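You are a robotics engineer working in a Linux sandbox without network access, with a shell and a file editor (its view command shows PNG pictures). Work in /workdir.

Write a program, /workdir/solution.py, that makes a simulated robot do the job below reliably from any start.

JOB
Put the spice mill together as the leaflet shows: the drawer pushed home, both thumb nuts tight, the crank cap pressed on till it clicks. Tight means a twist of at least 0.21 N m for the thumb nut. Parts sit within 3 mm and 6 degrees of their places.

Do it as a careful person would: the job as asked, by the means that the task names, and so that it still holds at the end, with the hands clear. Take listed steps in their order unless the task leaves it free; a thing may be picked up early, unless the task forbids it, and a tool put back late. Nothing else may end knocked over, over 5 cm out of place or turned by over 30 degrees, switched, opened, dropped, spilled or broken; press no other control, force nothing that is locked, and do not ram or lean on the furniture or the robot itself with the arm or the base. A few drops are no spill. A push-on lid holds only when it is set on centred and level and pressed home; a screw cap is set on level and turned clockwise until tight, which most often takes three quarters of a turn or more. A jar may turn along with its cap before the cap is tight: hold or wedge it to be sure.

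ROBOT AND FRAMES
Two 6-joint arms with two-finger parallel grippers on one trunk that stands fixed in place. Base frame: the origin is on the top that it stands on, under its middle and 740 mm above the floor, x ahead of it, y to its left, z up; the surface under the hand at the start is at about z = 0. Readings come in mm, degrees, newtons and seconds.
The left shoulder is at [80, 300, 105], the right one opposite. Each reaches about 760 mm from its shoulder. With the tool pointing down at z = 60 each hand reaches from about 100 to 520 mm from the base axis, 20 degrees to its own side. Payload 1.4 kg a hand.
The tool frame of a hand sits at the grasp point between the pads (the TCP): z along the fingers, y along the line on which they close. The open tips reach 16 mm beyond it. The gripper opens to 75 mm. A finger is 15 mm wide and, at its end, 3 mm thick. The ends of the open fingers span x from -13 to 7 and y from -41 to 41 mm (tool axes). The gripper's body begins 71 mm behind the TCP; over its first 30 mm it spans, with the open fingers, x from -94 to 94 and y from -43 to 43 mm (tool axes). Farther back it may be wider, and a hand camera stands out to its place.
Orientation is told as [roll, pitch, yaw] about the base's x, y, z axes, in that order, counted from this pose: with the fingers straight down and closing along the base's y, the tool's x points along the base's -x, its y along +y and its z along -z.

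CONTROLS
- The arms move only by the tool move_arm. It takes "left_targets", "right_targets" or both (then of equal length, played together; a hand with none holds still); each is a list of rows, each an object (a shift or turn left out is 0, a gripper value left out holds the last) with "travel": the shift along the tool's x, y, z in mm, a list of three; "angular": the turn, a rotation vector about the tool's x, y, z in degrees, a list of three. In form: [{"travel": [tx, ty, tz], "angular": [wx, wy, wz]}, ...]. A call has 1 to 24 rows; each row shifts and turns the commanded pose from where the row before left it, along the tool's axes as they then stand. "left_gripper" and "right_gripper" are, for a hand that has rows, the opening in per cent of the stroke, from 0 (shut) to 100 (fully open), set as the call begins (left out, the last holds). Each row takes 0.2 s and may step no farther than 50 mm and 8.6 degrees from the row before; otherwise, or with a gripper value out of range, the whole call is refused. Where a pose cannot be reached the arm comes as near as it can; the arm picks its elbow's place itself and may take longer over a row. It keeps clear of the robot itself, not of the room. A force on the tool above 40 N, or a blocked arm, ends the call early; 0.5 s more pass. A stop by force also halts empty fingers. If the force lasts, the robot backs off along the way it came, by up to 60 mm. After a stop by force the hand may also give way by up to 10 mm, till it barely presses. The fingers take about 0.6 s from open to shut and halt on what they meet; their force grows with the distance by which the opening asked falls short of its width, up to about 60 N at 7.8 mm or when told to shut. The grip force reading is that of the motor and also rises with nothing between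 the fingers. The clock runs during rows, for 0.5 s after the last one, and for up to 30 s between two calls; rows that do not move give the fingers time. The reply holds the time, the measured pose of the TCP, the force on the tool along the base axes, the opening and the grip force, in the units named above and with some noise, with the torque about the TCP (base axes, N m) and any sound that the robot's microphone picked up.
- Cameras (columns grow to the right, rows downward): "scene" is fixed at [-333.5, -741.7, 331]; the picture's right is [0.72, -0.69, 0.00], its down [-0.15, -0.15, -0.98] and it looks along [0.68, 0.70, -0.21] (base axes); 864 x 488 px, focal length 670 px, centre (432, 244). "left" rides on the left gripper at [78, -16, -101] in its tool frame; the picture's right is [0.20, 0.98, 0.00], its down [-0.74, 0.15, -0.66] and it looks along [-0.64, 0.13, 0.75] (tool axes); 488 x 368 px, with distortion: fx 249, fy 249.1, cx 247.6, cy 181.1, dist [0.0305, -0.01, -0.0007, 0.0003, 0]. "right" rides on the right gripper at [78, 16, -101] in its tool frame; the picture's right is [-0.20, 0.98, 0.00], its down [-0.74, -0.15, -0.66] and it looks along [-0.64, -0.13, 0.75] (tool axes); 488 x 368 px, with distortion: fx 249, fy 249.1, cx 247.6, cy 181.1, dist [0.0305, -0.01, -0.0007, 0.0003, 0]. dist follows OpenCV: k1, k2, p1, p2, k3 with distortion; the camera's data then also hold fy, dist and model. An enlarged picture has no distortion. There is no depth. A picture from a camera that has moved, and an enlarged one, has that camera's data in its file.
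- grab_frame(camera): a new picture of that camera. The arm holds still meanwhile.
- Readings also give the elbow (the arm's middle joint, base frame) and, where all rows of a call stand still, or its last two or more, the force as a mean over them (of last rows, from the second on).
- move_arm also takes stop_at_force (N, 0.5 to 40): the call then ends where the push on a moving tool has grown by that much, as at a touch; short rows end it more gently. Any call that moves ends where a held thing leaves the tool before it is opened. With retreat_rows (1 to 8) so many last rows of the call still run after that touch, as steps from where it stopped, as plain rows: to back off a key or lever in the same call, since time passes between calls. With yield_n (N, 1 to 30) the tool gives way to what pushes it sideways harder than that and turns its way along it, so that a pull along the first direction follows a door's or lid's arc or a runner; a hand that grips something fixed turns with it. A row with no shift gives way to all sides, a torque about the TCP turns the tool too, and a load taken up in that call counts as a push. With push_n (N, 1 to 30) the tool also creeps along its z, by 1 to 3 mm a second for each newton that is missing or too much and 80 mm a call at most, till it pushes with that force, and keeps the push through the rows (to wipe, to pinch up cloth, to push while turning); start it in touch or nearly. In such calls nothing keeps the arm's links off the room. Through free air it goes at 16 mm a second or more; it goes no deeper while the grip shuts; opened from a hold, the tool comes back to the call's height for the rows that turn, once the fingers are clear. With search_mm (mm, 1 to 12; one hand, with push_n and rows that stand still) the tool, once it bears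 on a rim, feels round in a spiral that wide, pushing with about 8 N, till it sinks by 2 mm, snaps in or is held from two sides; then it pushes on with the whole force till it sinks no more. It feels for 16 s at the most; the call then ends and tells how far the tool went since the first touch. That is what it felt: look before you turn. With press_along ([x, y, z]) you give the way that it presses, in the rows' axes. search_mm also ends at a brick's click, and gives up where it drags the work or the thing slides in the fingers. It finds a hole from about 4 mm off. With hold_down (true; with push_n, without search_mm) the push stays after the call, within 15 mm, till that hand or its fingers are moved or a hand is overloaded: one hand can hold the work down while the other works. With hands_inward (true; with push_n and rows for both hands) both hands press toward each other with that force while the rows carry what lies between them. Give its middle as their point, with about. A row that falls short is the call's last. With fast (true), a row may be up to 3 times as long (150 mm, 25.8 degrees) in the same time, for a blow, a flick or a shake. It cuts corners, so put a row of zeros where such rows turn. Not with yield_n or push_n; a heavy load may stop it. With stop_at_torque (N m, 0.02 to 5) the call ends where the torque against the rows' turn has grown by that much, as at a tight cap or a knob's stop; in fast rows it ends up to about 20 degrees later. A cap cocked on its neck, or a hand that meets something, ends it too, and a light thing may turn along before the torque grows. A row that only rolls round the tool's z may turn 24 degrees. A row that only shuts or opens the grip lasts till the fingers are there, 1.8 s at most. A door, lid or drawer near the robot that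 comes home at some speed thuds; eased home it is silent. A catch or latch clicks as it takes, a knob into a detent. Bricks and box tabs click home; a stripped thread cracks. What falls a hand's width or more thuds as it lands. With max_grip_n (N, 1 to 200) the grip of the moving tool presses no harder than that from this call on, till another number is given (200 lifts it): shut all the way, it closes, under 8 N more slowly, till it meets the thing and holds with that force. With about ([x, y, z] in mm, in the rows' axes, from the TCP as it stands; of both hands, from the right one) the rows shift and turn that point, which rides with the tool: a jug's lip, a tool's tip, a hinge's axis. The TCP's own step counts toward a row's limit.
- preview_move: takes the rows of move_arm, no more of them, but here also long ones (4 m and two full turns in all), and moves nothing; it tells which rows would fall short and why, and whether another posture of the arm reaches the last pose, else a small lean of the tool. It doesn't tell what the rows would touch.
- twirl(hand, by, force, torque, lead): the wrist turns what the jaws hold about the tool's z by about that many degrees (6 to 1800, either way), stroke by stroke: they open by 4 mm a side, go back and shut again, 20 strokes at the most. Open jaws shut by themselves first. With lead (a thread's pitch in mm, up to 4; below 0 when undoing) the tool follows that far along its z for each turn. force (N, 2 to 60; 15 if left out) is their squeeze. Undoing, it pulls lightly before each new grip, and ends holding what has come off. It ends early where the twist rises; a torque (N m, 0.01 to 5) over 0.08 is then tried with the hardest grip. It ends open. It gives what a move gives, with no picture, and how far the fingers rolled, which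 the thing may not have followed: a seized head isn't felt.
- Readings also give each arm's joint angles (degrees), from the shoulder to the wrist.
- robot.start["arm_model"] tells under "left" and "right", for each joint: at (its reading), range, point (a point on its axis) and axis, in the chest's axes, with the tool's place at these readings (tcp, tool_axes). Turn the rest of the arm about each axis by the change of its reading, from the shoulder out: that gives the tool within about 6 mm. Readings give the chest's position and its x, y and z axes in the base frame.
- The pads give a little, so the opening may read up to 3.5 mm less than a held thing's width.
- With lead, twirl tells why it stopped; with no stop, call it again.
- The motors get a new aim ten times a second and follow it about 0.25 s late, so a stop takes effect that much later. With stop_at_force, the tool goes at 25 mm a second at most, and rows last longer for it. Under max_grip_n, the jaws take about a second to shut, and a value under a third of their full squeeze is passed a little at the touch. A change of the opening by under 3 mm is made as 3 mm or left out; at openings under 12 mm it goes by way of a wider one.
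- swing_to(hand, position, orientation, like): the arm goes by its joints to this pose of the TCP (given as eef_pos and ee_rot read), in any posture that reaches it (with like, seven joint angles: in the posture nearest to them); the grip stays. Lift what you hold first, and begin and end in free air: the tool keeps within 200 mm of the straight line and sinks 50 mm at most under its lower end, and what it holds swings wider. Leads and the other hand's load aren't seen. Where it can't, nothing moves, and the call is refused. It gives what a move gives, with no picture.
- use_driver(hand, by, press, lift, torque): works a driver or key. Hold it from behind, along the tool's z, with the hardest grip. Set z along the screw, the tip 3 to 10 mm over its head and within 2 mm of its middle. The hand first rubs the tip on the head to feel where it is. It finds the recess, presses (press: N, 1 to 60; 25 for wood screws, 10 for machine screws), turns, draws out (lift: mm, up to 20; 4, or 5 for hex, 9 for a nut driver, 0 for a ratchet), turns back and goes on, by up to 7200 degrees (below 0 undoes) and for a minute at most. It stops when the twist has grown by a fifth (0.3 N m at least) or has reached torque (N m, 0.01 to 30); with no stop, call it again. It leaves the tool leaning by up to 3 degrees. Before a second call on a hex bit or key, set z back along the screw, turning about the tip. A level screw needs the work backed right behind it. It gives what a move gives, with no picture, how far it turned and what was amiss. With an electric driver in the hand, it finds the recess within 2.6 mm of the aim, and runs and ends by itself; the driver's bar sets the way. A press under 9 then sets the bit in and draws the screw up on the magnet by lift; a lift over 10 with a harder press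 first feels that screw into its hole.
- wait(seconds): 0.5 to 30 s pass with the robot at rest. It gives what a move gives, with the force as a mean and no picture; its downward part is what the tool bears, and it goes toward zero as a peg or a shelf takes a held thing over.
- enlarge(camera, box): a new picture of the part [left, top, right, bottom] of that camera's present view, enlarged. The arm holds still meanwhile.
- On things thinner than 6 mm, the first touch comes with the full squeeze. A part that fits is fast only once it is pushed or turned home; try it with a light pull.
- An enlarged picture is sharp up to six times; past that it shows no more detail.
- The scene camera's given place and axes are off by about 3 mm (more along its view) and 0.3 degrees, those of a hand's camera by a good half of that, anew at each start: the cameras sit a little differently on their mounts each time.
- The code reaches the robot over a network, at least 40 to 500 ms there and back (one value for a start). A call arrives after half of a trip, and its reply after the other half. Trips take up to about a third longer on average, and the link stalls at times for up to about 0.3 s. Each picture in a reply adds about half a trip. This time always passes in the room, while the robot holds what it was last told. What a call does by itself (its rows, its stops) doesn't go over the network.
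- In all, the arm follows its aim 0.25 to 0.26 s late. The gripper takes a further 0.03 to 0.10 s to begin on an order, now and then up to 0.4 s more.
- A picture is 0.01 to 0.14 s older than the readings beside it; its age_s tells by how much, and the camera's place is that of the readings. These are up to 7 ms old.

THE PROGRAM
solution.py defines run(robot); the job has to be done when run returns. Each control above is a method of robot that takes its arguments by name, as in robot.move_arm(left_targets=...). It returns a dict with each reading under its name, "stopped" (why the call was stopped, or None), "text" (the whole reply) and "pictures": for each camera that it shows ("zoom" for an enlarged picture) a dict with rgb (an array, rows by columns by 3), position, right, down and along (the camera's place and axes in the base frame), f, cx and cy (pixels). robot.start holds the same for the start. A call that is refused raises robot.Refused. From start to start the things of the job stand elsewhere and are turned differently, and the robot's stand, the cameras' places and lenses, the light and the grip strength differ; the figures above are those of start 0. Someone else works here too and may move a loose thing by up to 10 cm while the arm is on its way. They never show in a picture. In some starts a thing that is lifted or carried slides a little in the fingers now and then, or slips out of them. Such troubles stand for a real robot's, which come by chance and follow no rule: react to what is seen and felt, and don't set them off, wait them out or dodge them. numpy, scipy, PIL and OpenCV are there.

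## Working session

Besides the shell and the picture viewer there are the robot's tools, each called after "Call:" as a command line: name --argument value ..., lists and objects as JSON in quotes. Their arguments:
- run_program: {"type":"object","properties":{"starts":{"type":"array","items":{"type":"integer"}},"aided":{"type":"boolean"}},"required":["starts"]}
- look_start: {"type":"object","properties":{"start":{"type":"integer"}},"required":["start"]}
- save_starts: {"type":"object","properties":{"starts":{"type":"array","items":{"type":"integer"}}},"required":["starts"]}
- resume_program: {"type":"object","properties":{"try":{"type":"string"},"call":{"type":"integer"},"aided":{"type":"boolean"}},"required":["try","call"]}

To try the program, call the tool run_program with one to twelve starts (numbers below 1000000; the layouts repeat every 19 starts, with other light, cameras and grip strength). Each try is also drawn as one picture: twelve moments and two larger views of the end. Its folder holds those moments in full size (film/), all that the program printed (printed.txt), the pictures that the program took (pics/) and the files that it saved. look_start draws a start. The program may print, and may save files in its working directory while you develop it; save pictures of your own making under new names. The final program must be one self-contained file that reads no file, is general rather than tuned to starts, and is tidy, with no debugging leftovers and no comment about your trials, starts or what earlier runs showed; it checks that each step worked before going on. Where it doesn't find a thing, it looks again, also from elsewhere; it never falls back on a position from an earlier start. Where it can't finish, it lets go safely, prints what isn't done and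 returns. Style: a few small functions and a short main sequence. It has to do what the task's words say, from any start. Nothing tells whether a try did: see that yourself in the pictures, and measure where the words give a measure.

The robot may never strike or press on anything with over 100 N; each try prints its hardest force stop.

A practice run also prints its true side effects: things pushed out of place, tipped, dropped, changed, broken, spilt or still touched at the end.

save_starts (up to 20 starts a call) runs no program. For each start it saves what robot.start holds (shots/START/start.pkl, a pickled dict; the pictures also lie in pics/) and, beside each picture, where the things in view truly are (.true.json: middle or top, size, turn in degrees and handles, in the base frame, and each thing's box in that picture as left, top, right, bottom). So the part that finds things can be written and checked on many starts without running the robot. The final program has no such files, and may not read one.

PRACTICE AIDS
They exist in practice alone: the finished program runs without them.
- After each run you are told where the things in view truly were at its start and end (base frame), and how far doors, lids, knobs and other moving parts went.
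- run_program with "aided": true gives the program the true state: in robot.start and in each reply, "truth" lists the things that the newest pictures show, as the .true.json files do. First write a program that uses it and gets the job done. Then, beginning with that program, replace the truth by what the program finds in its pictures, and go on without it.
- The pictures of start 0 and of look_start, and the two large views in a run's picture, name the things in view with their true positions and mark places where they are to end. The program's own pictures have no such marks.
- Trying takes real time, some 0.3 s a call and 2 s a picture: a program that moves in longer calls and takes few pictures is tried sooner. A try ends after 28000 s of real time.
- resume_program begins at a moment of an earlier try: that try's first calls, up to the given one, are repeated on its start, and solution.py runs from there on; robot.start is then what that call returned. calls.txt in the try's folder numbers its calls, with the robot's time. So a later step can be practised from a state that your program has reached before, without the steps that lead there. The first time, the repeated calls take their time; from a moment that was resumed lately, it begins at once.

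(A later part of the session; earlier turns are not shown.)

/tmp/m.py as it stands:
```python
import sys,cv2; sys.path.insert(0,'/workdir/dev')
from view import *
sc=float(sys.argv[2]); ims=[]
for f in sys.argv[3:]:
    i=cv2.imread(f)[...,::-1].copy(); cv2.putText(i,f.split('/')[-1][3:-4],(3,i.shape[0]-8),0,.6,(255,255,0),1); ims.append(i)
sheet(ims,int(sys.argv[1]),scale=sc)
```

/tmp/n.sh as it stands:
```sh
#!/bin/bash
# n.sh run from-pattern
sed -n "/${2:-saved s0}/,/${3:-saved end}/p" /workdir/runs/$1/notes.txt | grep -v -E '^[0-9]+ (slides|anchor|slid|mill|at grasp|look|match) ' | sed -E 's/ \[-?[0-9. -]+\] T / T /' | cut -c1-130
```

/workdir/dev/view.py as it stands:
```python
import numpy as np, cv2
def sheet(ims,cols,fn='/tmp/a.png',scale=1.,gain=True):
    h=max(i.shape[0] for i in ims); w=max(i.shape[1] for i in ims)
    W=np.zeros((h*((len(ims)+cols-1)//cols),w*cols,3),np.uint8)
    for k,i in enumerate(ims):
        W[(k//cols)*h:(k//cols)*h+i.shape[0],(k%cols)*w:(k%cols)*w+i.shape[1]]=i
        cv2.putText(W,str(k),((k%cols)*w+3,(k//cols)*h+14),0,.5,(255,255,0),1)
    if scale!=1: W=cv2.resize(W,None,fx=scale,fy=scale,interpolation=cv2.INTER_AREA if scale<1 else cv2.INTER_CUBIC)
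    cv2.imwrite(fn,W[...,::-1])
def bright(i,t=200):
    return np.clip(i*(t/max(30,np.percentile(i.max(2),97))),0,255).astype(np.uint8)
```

Call:
run_program --starts '[21,25,26,28]' --aided true

```text
start 21: the program ran to its end; ended at 1584 s after 867 calls; force stops 0; side effects: none; picture: runs/056_start21/film.png
truly, at the start (base frame, mm): spice drawer middle [259.0, 404.0, 35.0], turned 86.0 degrees; brass bush middle [215.0, 304.0, 9.0], turned -180.0 degrees; burr shaft middle [374.0, 403.0, 78.0], turned -46.0 degrees; ring burr middle [409.0, 537.0, 30.0], turned 130.0 degrees; copper hopper middle [403.0, 278.0, 33.0], turned 9.0 degrees; black pillar middle [470.0, -186.0, 48.0], turned -89.0 degrees; black pillar middle [471.0, -246.0, 48.0], turned -89.0 degrees; white spacer middle [478.0, -283.0, 19.0], turned 52.0 degrees; mill crank middle [404.0, -127.0, 41.0], turned -89.0 degrees; thumb nut middle [343.0, -205.0, 19.0], turned 77.0 degrees; thumb nut middle [407.0, -262.0, 19.0], turned 121.0 degrees; red crank cap middle [386.0, -203.0, 21.0], turned -121.0 degrees; cream burr board middle [373.0, 410.0, 14.0], turned -90.0 degrees; cream parts board middle [370.0, -167.0, 13.0], turned -89.0 degrees; mill body middle [371.0, 110.0, 87.0], turned -90.0 degrees; green staff t-shirt middle [635.0, -264.0, 46.0], its own corners (two of the hem, then the upper outer ends) [[536.0, -221.0, 2.0], [568.0, -240.0, 2.0], [537.0, -303.0, 31.0], [539.0, -290.0, 4.0]], the middle of its top edge [693.0, -285.0, 78.0], 12% lying open
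truly, at the end (base frame, mm): spice drawer middle [364.0, 105.0, 35.0], turned -85.0 degrees; brass bush middle [391.0, 107.0, 73.0], turned 150.0 degrees; burr shaft middle [391.0, 107.0, 133.0], turned -85.0 degrees; ring burr middle [392.0, 109.0, 91.0], turned 94.0 degrees; copper hopper middle [393.0, 110.0, 128.0], turned -39.0 degrees; black pillar middle [388.0, 156.0, 116.0], turned -95.0 degrees; black pillar middle [394.0, 60.0, 116.0], turned -35.0 degrees; bridge bar middle [391.0, 108.0, 157.0], turned -87.0 degrees; white spacer middle [391.0, 107.0, 168.0], turned 85.0 degrees; red grind ring middle [391.0, 107.0, 179.0], turned -74.0 degrees; mill crank middle [394.0, 71.0, 203.0], turned -86.0 degrees; thumb nut middle [388.0, 156.0, 173.0], turned 81.0 degrees; thumb nut middle [395.0, 60.0, 173.0], turned 159.0 degrees; red crank cap middle [391.0, 107.0, 201.0], turned -75.0 degrees; cream burr board middle [373.0, 410.0, 14.0], turned -90.0 degrees; cream parts board middle [370.0, -167.0, 13.0], turned -89.0 degrees
calls 142 cpu 80 real 343 board [3 0] | board [-1  1] | drawer [2 0 0] | bush [1 0 0] | shaft [ 1 -1  0] | burr [1 0 0] | hopper [2 0 0] | pillar [0 1 0] | pillar [-1  1  0] | bridge [-1  2  0] | nut [-1  1  0] | nut [0 1 0] | spacer [-1  1  0] | ring [-1  1  0] | crank [-1  1  0] | cap [-1  1  0]
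pillar: the pillar has gone astray
pillar: the pillar has gone astray
pillar: the pillar has gone astray
pillar: the pillar has gone astray
pillar: the pillar has gone astray
nut: the right arm stopped: stopped in row 1 (right hand): the held thing left the tool; the commanded pose is now the measured one
drawer [-1 -1 -1] t0 y1 | bush [-1 -1  0] t0 | shaft [-1 -1  0] t0 | burr [1 1 0] t0 y180 | hopper [2 2 0] t0 | pillar [ -1 -96   0] t0 | pillar [-1  0  0] t0 | bridge [0 0 1] t0 y-1 | nut [  0 -96   6] t0 | nut [0 0 6] t0 | spacer [-1 -1  1] t2 | ring [-1 -1  0] t3 | crank [ 0 -2 -1] t3 y0 | cap [-1 -1  1] t0 mill [375.0, 107.0] -86.0
calls 866 real 2432

start 25: the program ran to its end; ended at 1382 s after 822 calls; force stops 0; side effects: none; picture: runs/056_start25/film.png
truly, at the start (base frame, mm): spice drawer middle [332.0, 373.0, 35.0], turned 144.0 degrees; brass bush middle [239.0, 227.0, 21.0], turned -87.0 degrees; burr shaft middle [504.0, 197.0, 78.0], turned 128.0 degrees; ring burr middle [495.0, 405.0, 31.0], turned 59.0 degrees; copper hopper middle [375.0, 175.0, 32.0], turned 115.0 degrees; black pillar middle [466.0, -303.0, 48.0], turned -88.0 degrees; black pillar middle [468.0, -363.0, 48.0], turned -88.0 degrees; bridge bar middle [264.0, -261.0, 24.0], turned -88.0 degrees; white spacer middle [323.0, -383.0, 19.0], turned -21.0 degrees; red grind ring middle [172.0, -241.0, 5.0], turned 170.0 degrees; mill crank middle [398.0, -246.0, 41.0], turned -88.0 degrees; thumb nut middle [408.0, -385.0, 19.0], turned 72.0 degrees; thumb nut middle [503.0, -170.0, 19.0], turned 83.0 degrees; red crank cap middle [355.0, -306.0, 21.0], turned 75.0 degrees; cream burr board middle [373.0, 310.0, 14.0], turned -90.0 degrees; cream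 parts board middle [365.0, -287.0, 13.0], turned -88.0 degrees
truly, at the end (base frame, mm): spice drawer middle [360.0, 10.0, 35.0], turned -91.0 degrees; ring burr middle [387.0, 10.0, 91.0], turned -90.0 degrees; copper hopper middle [386.0, 11.0, 128.0], turned 43.0 degrees; black pillar middle [387.0, 59.0, 116.0], turned -108.0 degrees; black pillar middle [387.0, -38.0, 116.0], turned -27.0 degrees; bridge bar middle [387.0, 11.0, 157.0], turned -90.0 degrees; red grind ring middle [387.0, 10.0, 179.0], turned -152.0 degrees; mill crank middle [387.0, -26.0, 203.0], turned -91.0 degrees; thumb nut middle [387.0, -38.0, 173.0], turned 101.0 degrees; thumb nut middle [387.0, 58.0, 173.0], turned 108.0 degrees; red crank cap middle [388.0, 10.0, 201.0], turned 111.0 degrees; cream parts board middle [365.0, -287.0, 13.0], turned -88.0 degrees; cream burr board middle [373.0, 310.0, 14.0], turned -90.0 degrees
calls 176 cpu 127 real 438 board [-1 -1] | board [1 2] | drawer [-1 -1  0] | bush [0 0 0] | shaft [0 1 0] | burr [-1  0  0] | hopper [0 0 0] | pillar [1 1 0] | pillar [1 2 0] | bridge [1 2 0] | nut [1 1 0] | nut [1 1 0] | spacer [0 1 0] | ring [0 1 0] | crank [1 2 0] | cap [0 2 0]
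burr: the left arm stopped: stopped in row 6 (left hand): the held thing left the tool; the commanded pose is now the measured one
burr: the left arm stopped: stopped in row 12 (left hand): the held thing left the tool; the commanded pose is now the measured one
drawer [ 0  0 -1] t0 y-1 | bush [0 0 0] t0 | shaft [0 0 0] t0 | burr [0 0 0] t0 y0 | hopper [0 1 0] t0 | pillar [  0 -96   0] t0 | pillar [0 0 0] t0 | bridge [0 1 1] t0 y0 | nut [0 0 6] t0 | nut [ 0 96  6] t0 | spacer [0 0 1] t2 | ring [0 0 0] t3 | crank [ 0 -1 -1] t3 y-1 | cap [2 0 1] t0 mill [370.0, 10.0] -90.0
calls 822 real 1993

start 26: the program ran to its end; ended at 1637 s after 946 calls; force stops 0; side effects: none; picture: runs/056_start26/film.png
truly, at the start (base frame, mm): spice drawer middle [264.0, 361.0, 35.0], turned 63.0 degrees; brass bush middle [206.0, 259.0, 9.0], turned 141.0 degrees; burr shaft middle [477.0, 199.0, 78.0], turned -149.0 degrees; ring burr middle [443.0, 416.0, 31.0], turned 100.0 degrees; copper hopper middle [405.0, 211.0, 36.0], turned -174.0 degrees; black pillar middle [481.0, -309.0, 48.0], turned -90.0 degrees; black pillar middle [481.0, -369.0, 48.0], turned -90.0 degrees; bridge bar middle [281.0, -259.0, 24.0], turned -90.0 degrees; white spacer middle [444.0, -352.0, 19.0], turned -127.0 degrees; red grind ring middle [232.0, -301.0, 14.0], turned -24.0 degrees; mill crank middle [416.0, -249.0, 41.0], turned -90.0 degrees; thumb nut middle [498.0, -420.0, 10.0], turned -9.0 degrees; thumb nut middle [365.0, -221.0, 19.0], turned 157.0 degrees; red crank cap middle [393.0, -111.0, 10.0], turned 162.0 degrees; cream parts board middle [381.0, -289.0, 13.0], turned -90.0 degrees; cream burr board middle [370.0, 316.0, 14.0], turned -93.0 degrees
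truly, at the end (base frame, mm): spice drawer middle [360.0, 10.0, 35.0], turned -90.0 degrees; burr shaft middle [387.0, 10.0, 133.0], turned 180.0 degrees; ring burr middle [386.0, 11.0, 91.0], turned 90.0 degrees; copper hopper middle [386.0, 10.0, 128.0], turned -76.0 degrees; black pillar middle [388.0, 58.0, 116.0], turned -96.0 degrees; black pillar middle [386.0, -38.0, 116.0], turned -8.0 degrees; bridge bar middle [386.0, 10.0, 157.0], turned -90.0 degrees; white spacer middle [386.0, 9.0, 167.0], turned -84.0 degrees; red grind ring middle [386.0, 9.0, 179.0], turned 132.0 degrees; mill crank middle [386.0, -27.0, 203.0], turned -90.0 degrees; thumb nut middle [387.0, -38.0, 173.0], turned 102.0 degrees; thumb nut middle [387.0, 58.0, 173.0], turned -141.0 degrees; red crank cap middle [387.0, 9.0, 201.0], turned 172.0 degrees; cream burr board middle [370.0, 316.0, 14.0], turned -93.0 degrees; cream parts board middle [381.0, -289.0, 13.0], turned -90.0 degrees
calls 198 cpu 127 real 504 board [4 2] | board [3 0] | drawer [1 0 0] | bush [1 0 0] | shaft [1 0 0] | burr [2 1 0] | hopper [1 0 0] | pillar [3 1 0] | pillar [3 1 0] | bridge [2 0 0] | nut [2 0 0] | nut [1 0 3] tilt 150/29 | spacer [2 2 0] | ring [1 1 0] | crank [2 0 0] | cap [0 0 0]
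drawer: the drawer does not go home
hopper: the left arm stopped: stopped in row 10 (left hand): the held thing left the tool; the commanded pose is now the measured one
hopper: the left arm stopped: stopped in row 4 (left hand): the held thing left the tool; the commanded pose is now the measured one
bridge: the left arm stopped: stopped in row 5 (left hand): the held thing left the tool; the commanded pose is now the measured one
nut: the nut is not where it was
drawer [ 0  0 -1] t0 y0 | bush [0 0 0] t0 | shaft [0 0 0] t1 | burr [0 1 0] t0 y180 | hopper [0 0 0] t180 | pillar [  0 -96   0] t0 | pillar [0 0 0] t0 | bridge [0 0 1] t0 y0 | nut [0 0 6] t0 | nut [ 0 96  6] t0 | spacer [ 0 -1  0] t0 | ring [ 0 -1  0] t3 | crank [ 0 -2 -1] t3 y0 | cap [ 0 -1  1] t1 mill [370.0, 10.0] -90.0
calls 946 real 2267

start 28: the program ran to its end; ended at 1897 s after 931 calls; force stops 0; side effects: none; picture: runs/056_start28/film.png
truly, at the start (base frame, mm): spice drawer middle [319.0, 158.0, 35.0], turned 57.0 degrees; brass bush middle [250.0, -14.0, 21.0], turned 149.0 degrees; burr shaft middle [473.0, -1.0, 78.0], turned -140.0 degrees; ring burr middle [467.0, 151.0, 31.0], turned -89.0 degrees; black pillar middle [473.0, -510.0, 48.0], turned -90.0 degrees; black pillar middle [473.0, -570.0, 48.0], turned -90.0 degrees; bridge bar middle [273.0, -460.0, 24.0], turned -90.0 degrees; white spacer middle [512.0, -648.0, 7.0], turned -104.0 degrees; red grind ring middle [207.0, -639.0, 5.0], turned -2.0 degrees; mill crank middle [408.0, -450.0, 41.0], turned -90.0 degrees; thumb nut middle [462.0, -359.0, 10.0], turned -102.0 degrees; thumb nut middle [353.0, -566.0, 19.0], turned 172.0 degrees; red crank cap middle [506.0, -545.0, 21.0], turned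 -72.0 degrees; cream burr board middle [377.0, 105.0, 14.0], turned -89.0 degrees; cream parts board middle [373.0, -490.0, 13.0], turned -90.0 degrees; checked tea towel middle [662.0, 207.0, 19.0], its own corners [[662.0, 78.0, 2.0], [709.0, 163.0, 1.0], [575.0, 317.0, 10.0], [642.0, 244.0, 37.0]], 21% lying open
truly, at the end (base frame, mm): spice drawer middle [360.0, -190.0, 35.0], turned -90.0 degrees; burr shaft middle [386.0, -190.0, 133.0], turned -179.0 degrees; ring burr middle [388.0, -188.0, 91.0], turned -71.0 degrees; copper hopper middle [388.0, -187.0, 128.0], turned 117.0 degrees; black pillar middle [387.0, -142.0, 116.0], turned -129.0 degrees; black pillar middle [386.0, -238.0, 116.0], turned -15.0 degrees; bridge bar middle [387.0, -191.0, 157.0], turned -90.0 degrees; white spacer middle [387.0, -190.0, 168.0], turned -104.0 degrees; red grind ring middle [386.0, -191.0, 179.0], turned 88.0 degrees; mill crank middle [386.0, -226.0, 203.0], turned -91.0 degrees; thumb nut middle [387.0, -238.0, 173.0], turned -164.0 degrees; thumb nut middle [387.0, -142.0, 173.0], turned -158.0 degrees; red crank cap middle [386.0, -190.0, 201.0], turned -42.0 degrees; cream parts board middle [373.0, -490.0, 13.0], turned -90.0 degrees; mill body middle [370.0, -190.0, 87.0], turned -90.0 degrees; cream burr board middle [377.0, 105.0, 14.0], turned -89.0 degrees
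calls 174 cpu 78 real 414 board [2 0] | board [-1  1] | drawer [1 0 0] | bush [1 0 0] | shaft [2 0 0] | burr [1 0 0] | hopper [2 0 0] | pillar [0 0 0] | pillar [0 0 0] | bridge [-1  2  0] | nut [-1  1  0] | nut [-1 -1  0] | spacer [-1  1  0] | ring [-1  0  0] | crank [-1  0  0] | cap [0 0 0]
drawer: the drawer does not go home
pillar: the pillar does not go on
drawer [ 0  0 -1] t0 y0 | bush [0 0 0] t0 | shaft [0 0 0] t0 | burr [2 2 0] t0 y19 | hopper [2 3 0] t0 | pillar [  0 -96   0] t0 | pillar [0 0 0] t0 | bridge [ 0 -1  1] t180 y0 | nut [0 0 6] t0 | nut [ 0 96  6] t0 | spacer [0 0 1] t179 | ring [ 0 -1  0] t3 | crank [ 0 -1 -1] t3 y-1 | cap [0 0 1] t0 mill [370.0, -190.0] -90.0
calls 931 real 2648
```

```bash
cd /workdir; /tmp/n.sh 056_start28 "saved s3" "saved s4"; /tmp/n.sh 056_start28 "saved s0" "saved s1 " | grep -v -E "^[0-9]+ fit"; /tmp/n.sh 056_start28 "saved s5" "saved s7" | grep -E "pick|hop|TROUBLE|miss|lined|result"
```

```text
356 == saved s3 cpu 118 real 840 clock 688.10
356 pick burr right 17.38 [ 0.6 0.6 -0.6] -0.81
364 fit burr 1 [49.9] T [ 0  0 -2] 1/0
366 fit burr 5 [41.3] T [ 0  0 -1] 1/0
369 gripped 57.70 58.00 49.10 [ 0.8 -0.2 0.1 0.1 -0. -0.1]
371 fit burr 8 [46.] T [ 2 -1  1] 1/0
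371 place 1.59 24
374 fit burr 1 [48.1] T [1 0 0] 0/1
374 place 2.10 24
377 hop 0 127 [ 0.5 0.8 -5.3] [ 2.6 -1.3 -0.6]
383 fit burr 7 [48.6 42.1 45.5] T [1 0 1] 1/1
383 miss [0.8 0.4 6.7] [0. 0.] [ 0.1 -0.6 1.2]
385 lined [0.2 0.5 3. ]
386 hop 0 103 [ 2.8 0.3 -1.7] [1.2 0. 0.6]
387 hop 1 103 [ 1.2 0.2 -2.2] [ 0.6 -0.2 0.4]
388 hop 2 103 [ 0.4 -2.2 -9. ] [ 1.7 -0.7 -1.5]
389 seated [-0.1 1. 24.9] [-0.7 -1.8 -0.1]
393 result burr [ 0. 43.7] T [ 0 -1  1] 1/0
393 TRUE burr [0 2 0] t0 y19 mill [371.0, -190.0] -90.0
393 == saved s4 cpu 125 real 937 clock 763.40
174 == saved s0 cpu 78 real 414 clock 178.00
174 pick drawer left 16.09 [ 0.4 0.4 -0.9] -0.09
186 gripped 16.80 17.40 44.50 [-0.5 0.2 -0.6 0.  0.1 0.1]
188 place -1.13 36
193 place -0.41 36
201 miss [-6.5 -0.4 0.2] [0. 0.] [-0.4 -0.1 0.1]
204 lined [-2.2 -0.7 0.3]
205 hop 0 87 [5.8 0.1 0.5] [-0.9 1.3 -1.3]
206 seated [-30.8  0.2  3.5] [-1.1 2.5 -1.2]
210 result drawer [53.2 52.1] T [1 0 0] 1/0
210 pick drawer right 15.24 [ 0.7 -0.3 -0.6] -0.64
225 gripped 16.80 17.40 45.30 [ 0.3 0.1 -0.6 0.1 -0.  0.3]
230 result drawer [ 0. 67.8] T [-1  1  1] 0/0
230 pick drawer right 15.11 [ 0.8 -0.3 -0.5] -0.70
240 gripped 16.80 17.40 46.80 [-0. -0.3 0.4 0.2 -0.1 0. ]
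245 result drawer [ 0. 66.7] T [-1  1  1] 0/0
245 pick drawer right 15.10 [ 0.8 -0.3 -0.5] -0.70
257 gripped 16.80 17.40 47.20 [ 1.3 -0.3 -0.3 0.1 0.2 -0.3]
262 result drawer [ 0. 67.9] T [-2  1  1] 0/0
262 pick drawer right 15.10 [ 0.8 -0.3 -0.5] -0.70
272 gripped 16.80 17.40 46.30 [-0. -0.1 -0.5 -0. -0.2 -0. ]
277 result drawer [ 0. 63.9] T [-2  1  1] 0/0
277 TROUBLE drawer the drawer does not go home 
287 result drawer [56.1 61.5] T [1 0 0] 0/0
287 TRUE drawer [-1  0 -1] t0 y0 mill [371.0, -190.0] -90.0
287 == saved s1 cpu 93 real 667 clock 560.20
428 pick pillar right 24.27 [ 0.8 0.2 -0.5] -0.87
453 miss [0.1 1.3 6.5] [0. 0.] [-0.5 0.2 -0.7]
455 lined [-0.5 0.1 2.1]
456 hop 0 95 [ 1.8 1. -0.6] [0.6 1.4 2.9]
457 hop 1 95 [ 1.7 0. -0.6] [0.3 0.9 3.6]
458 hop 2 95 [ 3. -0.2 -0.5] [0.2 2.6 5.1]
459 hop 3 95 [ 3.8 2.7 -0.5] [0. 1.1 2.6]
460 hop 4 95 [ 1.3 1.2 -0.7] [-0.3 0.6 3.5]
466 miss [-0.4 -0.2 4.8] [0. 0.] [-0.5 0.1 -0.4]
469 lined [-0.2 0.1 2.6]
470 hop 5 95 [ 3.5 2.8 -0.7] [-0.1 1.  4.4]
471 hop 6 95 [ 2.3 1.2 -0.8] [0.5 1.2 3. ]
472 hop 7 95 [ 0.8 -2.9 -5.4] [0.3 1.6 0.6]
477 result pillar [45.2 73.7] T [ 1 -2  0] 1/0
477 pick pillar right 24.52 [ 0.8 -0.2 -0.6] -0.81
501 miss [2.5 0.8 5.5] [0. 0.] [-0.6 -1.  0.4]
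506 lined [ 0.7 -0.2 2.4]
507 hop 0 95 [ 2.3 0.8 -0.7] [ 1.3 -0.6 2.7]
508 hop 1 95 [ 1.1 0.8 -0.8] [ 0.5 -0.2 2.5]
509 hop 2 95 [ 1.6 -1.8 -1. ] [ 0.7 -0.6 4.3]
510 hop 3 95 [ 3.7 0.3 -0.9] [ 0.4 -1.1 3.7]
511 hop 4 95 [ 0.9 1.2 -1.1] [ 1. -0.5 3.5]
517 miss [0.4 0.1 5.4] [0. 0.] [0.6 0.2 0.6]
520 lined [-0.1 -0.2 1.5]
521 hop 5 95 [ 1.5 1. -0.8] [ 1.2 -0.2 2.9]
522 hop 6 95 [ 1.  0.6 -0.6] [ 0.6 -1.7 3. ]
523 hop 7 95 [-0.1 -0.5 -1.5] [-0.9 -0.3 4.3]
524 hop 8 95 [ 4.6 -0.2 -0.6] [ 0.3 -1.  3.5]
525 hop 9 95 [-1.6 1.2 -1.7] [ 0.4 -1.9 4.7]
531 miss [ 2.1 -1.7 4.9] [0. 0.] [-0.3 1.3 -0.1]
532 lined [0.2 0.2 2.6]
533 hop 10 95 [ 2.9 1.9 -0.8] [ 1.1 -0.1 3.4]
534 hop 11 95 [ 2.6 1.6 -0.8] [ 0.1 -0.1 4.2]
535 hop 12 95 [ 0.3 -0.1 -0.8] [ 0.2 -1.7 3.8]
536 hop 13 95 [ 4.4 -0.9 -0.7] [ 0.9 -1.  3.9]
537 hop 14 95 [ 1.9 0.9 -0.9] [-0.4 0.2 2.5]
538 TROUBLE pillar the pillar does not go on 
561 miss [ 0.4 -1.6 7.5] [0. 0.] [-1.4 0.4 0.1]
563 lined [0.1 0.5 1. ]
564 hop 0 95 [2.9 1.6 0. ] [ 0.6 -1.3 3.8]
565 hop 1 95 [ 1.8 1.7 -0.1] [ 0.9 -1.4 3.1]
566 hop 2 95 [ 0.5 -0.4 -0.4] [ 0.1 -2.  6.1]
567 hop 3 95 [ 5.4 -0.5 0.3] [ 0.7 -1.6 4.3]
568 hop 4 95 [-0.1 -1.2 -0.9] [-0.4 -1.  3.8]
575 miss [-0.3 1.2 4. ] [0. 0.] [ 0.4 0. -0.1]
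578 lined [-0.2 0.9 1.5]
579 hop 5 95 [ 2.4 1.4 -0.1] [ 1.8 -1.3 3.4]
580 hop 6 95 [ 2.8 -0.5 -0.2] [0.3 0.1 3.3]
581 hop 7 95 [-0.4 -2.5 -1.8] [ 0.5 -0.7 3.5]
582 hop 8 95 [ 4.7 -1.4 -0. ] [ 0.4 -1.2 3.5]
583 hop 9 95 [-1.1 -0.3 -0.8] [ 1.5 -2.4 4.4]
590 miss [-0.3 1.1 4.6] [0. 0.] [ 0.6 -1.  0.3]
594 lined [-0.7 0.7 2.5]
595 hop 10 95 [ 1.2 -0.2 -1.2] [-0.3 -2.9 4.3]
596 hop 11 95 [ 1.1 0.7 -0.7] [ 0.2 -2.  5.2]
597 hop 12 95 [-0.6 -1.3 -8.5] [ 1.6 -0.6 0.6]
602 result pillar [20.3 51.9] T [2 0 1] 1/0
```

```bash
cd /workdir; grep -E "(match|confirm) burr" runs/056_start28/notes.txt | cut -c1-150; cd runs/056_start28; python3 /tmp/m.py 1 0.9 $(ls fit*burr_confirm* | tail -1) fit0383* fit0393*; cp /tmp/a.png /tmp/b.png; cd ../..;  /tmp/n.sh 056_start21 "saved s5" "saved s7" | grep -E "pick|hop|TROUBLE|miss|lined|result|seated|place|fit" | head -70
```

```text
99 match burr 3.56 0.46 4 1.00 1.02 [465.8 156.8 30.9] 0.99
112 confirm burr 5 0.41 1.28 0.79 [466.8 157.5 30.2] 0.00
345 pick pillar left 22.63 [ 0.5 -0.6 -0.6] -0.81
356 fit pillar 1 [70.9] T [0 1 0] 0/0
358 fit pillar 1 [63.7] T [0 1 0] 0/0
364 fit pillar 1 [63.9] T [2 2 1] 1/1
364 place 7.60 0
367 fit pillar 1 [72.3] T [0 0 0] 0/1
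367 place 7.53 0
372 fit pillar 1 [68.4 57.6] T [ 0 -1  0] 1/1
372 miss [ 0.1 -0.5 6.1] [0. 0.] [-0.6 -0.5 0.4]
374 lined [-0.3 -0.4 2.9]
375 hop 0 95 [-0.1 -0.3 -4.5] [ 1.5 -0.7 1.5]
376 seated [-0.7 0.9 -1.5] [-3.3 0.9 2.6]
380 result pillar [69.9 65.2] T [0 0 0] 0/0
380 pick pillar right 24.81 [ 0.8 0.3 -0.6] -0.81
387 fit pillar 1 [62.5] T [6 1 0] 0/0
389 fit pillar 1 [63.9] T [6 1 0] 0/0
393 fit pillar 1 [50.6] T [ 6 -1  0] 1/0
393 place 6.78 0
396 fit pillar 1 [64.4] T [ 2 -1  0] 0/0
396 place 6.79 0
401 fit pillar 1 [67.4 78.5] T [ 1 -1 -1] 1/0
401 miss [-1.1 2.8 3.1] [0. 0.] [-0. -1.1 0.5]
402 lined [0.3 0.5 4.5]
403 hop 0 95 [ 1.9 0. -2.9] [0. 1. 2.9]
404 seated [ 6. 16.3 78.8] [ -8.1 -10.5 16.4]
405 TROUBLE pillar the pillar has gone astray 
417 fit pillar 1 [48.3] T [ 1 -4  3] 85/104
417 place 6.78 0
423 fit pillar 1 [57.1] T [ 2 -5  1] 0/31
423 place 6.78 0
429 fit pillar 7 [64.6 20.3] T [-1 -7  2] 1/31
429 miss [ 0.3 -1.2 2.9] [0. 0.] [ 0.3 0.6 -0.6]
431 lined [ 0.7 0. -0.6]
432 hop 0 95 [ 1.2 0.6 -3.5] [ 0.7 -0.8 2.3]
433 seated [ 0.5 -3.3 65.3] [-11.3 -21.3 20.2]
434 TROUBLE pillar the pillar has gone astray 
446 fit pillar 1 [55.5] T [-2 -4  3] 21/44
446 place 6.76 0
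451 fit pillar 1 [61.6] T [ 0 -4  2] 0/28
451 place 6.76 0
456 fit pillar 1 [65.7 42.6] T [-2 -4  2] 0/28
456 miss [-1.5 1.1 3.3] [0. 0.] [0.3 0.1 0.2]
459 lined [ 0.2 -0.6 1. ]
460 hop 0 95 [ 0.1 -0.6 -7.7] [1.7 1.2 0.9]
461 seated [ 4.6 24.2 55.3] [-1.9 -3.1 12.1]
462 TROUBLE pillar the pillar has gone astray 
474 fit pillar 1 [65.4] T [-5 -2  4] 24/50
474 place 6.76 0
479 fit pillar 1 [61.8] T [-2 -4  2] 0/29
479 place 6.76 0
484 fit pillar 7 [62.8 25.7] T [-3 -2  0] 0/29
484 miss [-1.4 4.  1.8] [0. 0.] [0.3 0.2 1. ]
487 lined [-0.2 0.5 1.4]
488 hop 0 95 [ 0.1 0.7 -7.2] [2.7 1.3 1.6]
489 seated [-0.6 1.7 69.8] [ -6.9 -14.8 17.5]
490 TROUBLE pillar the pillar has gone astray 
502 fit pillar 1 [59.] T [-8 -1  0] 56/72
502 place 6.77 0
507 fit pillar 1 [58.2] T [-4 -1  1] 0/29
507 place 6.77 0
512 fit pillar 7 [63.5 28.5] T [-5 -1  1] 0/29
512 miss [-0.9 0.9 3.6] [0. 0.] [-0.2 -0.2 0.1]
515 lined [ 0.8 -0.1 3.8]
516 hop 0 95 [-0.5 2. -6.4] [2.2 1.8 0.8]
517 seated [-2.5 -4.5 55.2] [ -8.8 -17.9 17.5]
518 TROUBLE pillar the pillar has gone astray 
530 fit pillar 6 [58.1] T [-10   5  -1] 63/66
530 place 6.77 0
535 fit pillar 8 [46.8] T [-6  5  0] 1/5
535 place 6.77 0
```

View /tmp/b.png

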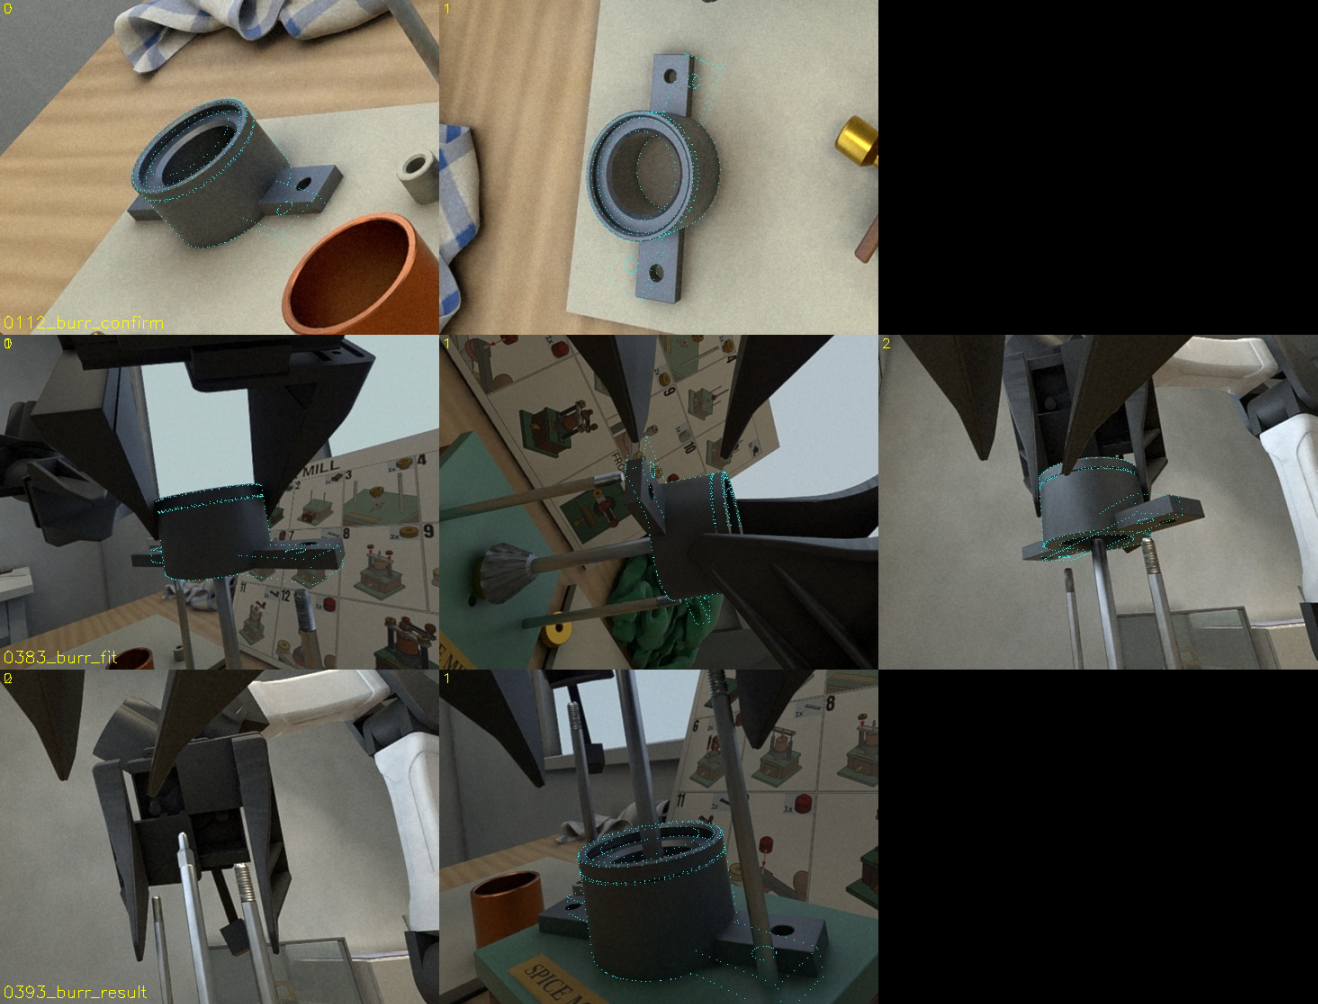

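```bash
cd /workdir; wc -l src/*.py; cat dev/opts.json
```

```text
   209 src/10_geometry.py
    65 src/20_models.py
   166 src/30_vision.py
   241 src/40_arm.py
    83 src/45_parts.py
   193 src/50_cell.py
   115 src/60_calibrate.py
   225 src/65_survey.py
   152 src/70_plan.py
   148 src/80_handle.py
   182 src/82_place.py
   128 src/85_finish.py
   105 src/90_main.py
  2012 total
{"skip":1}
```

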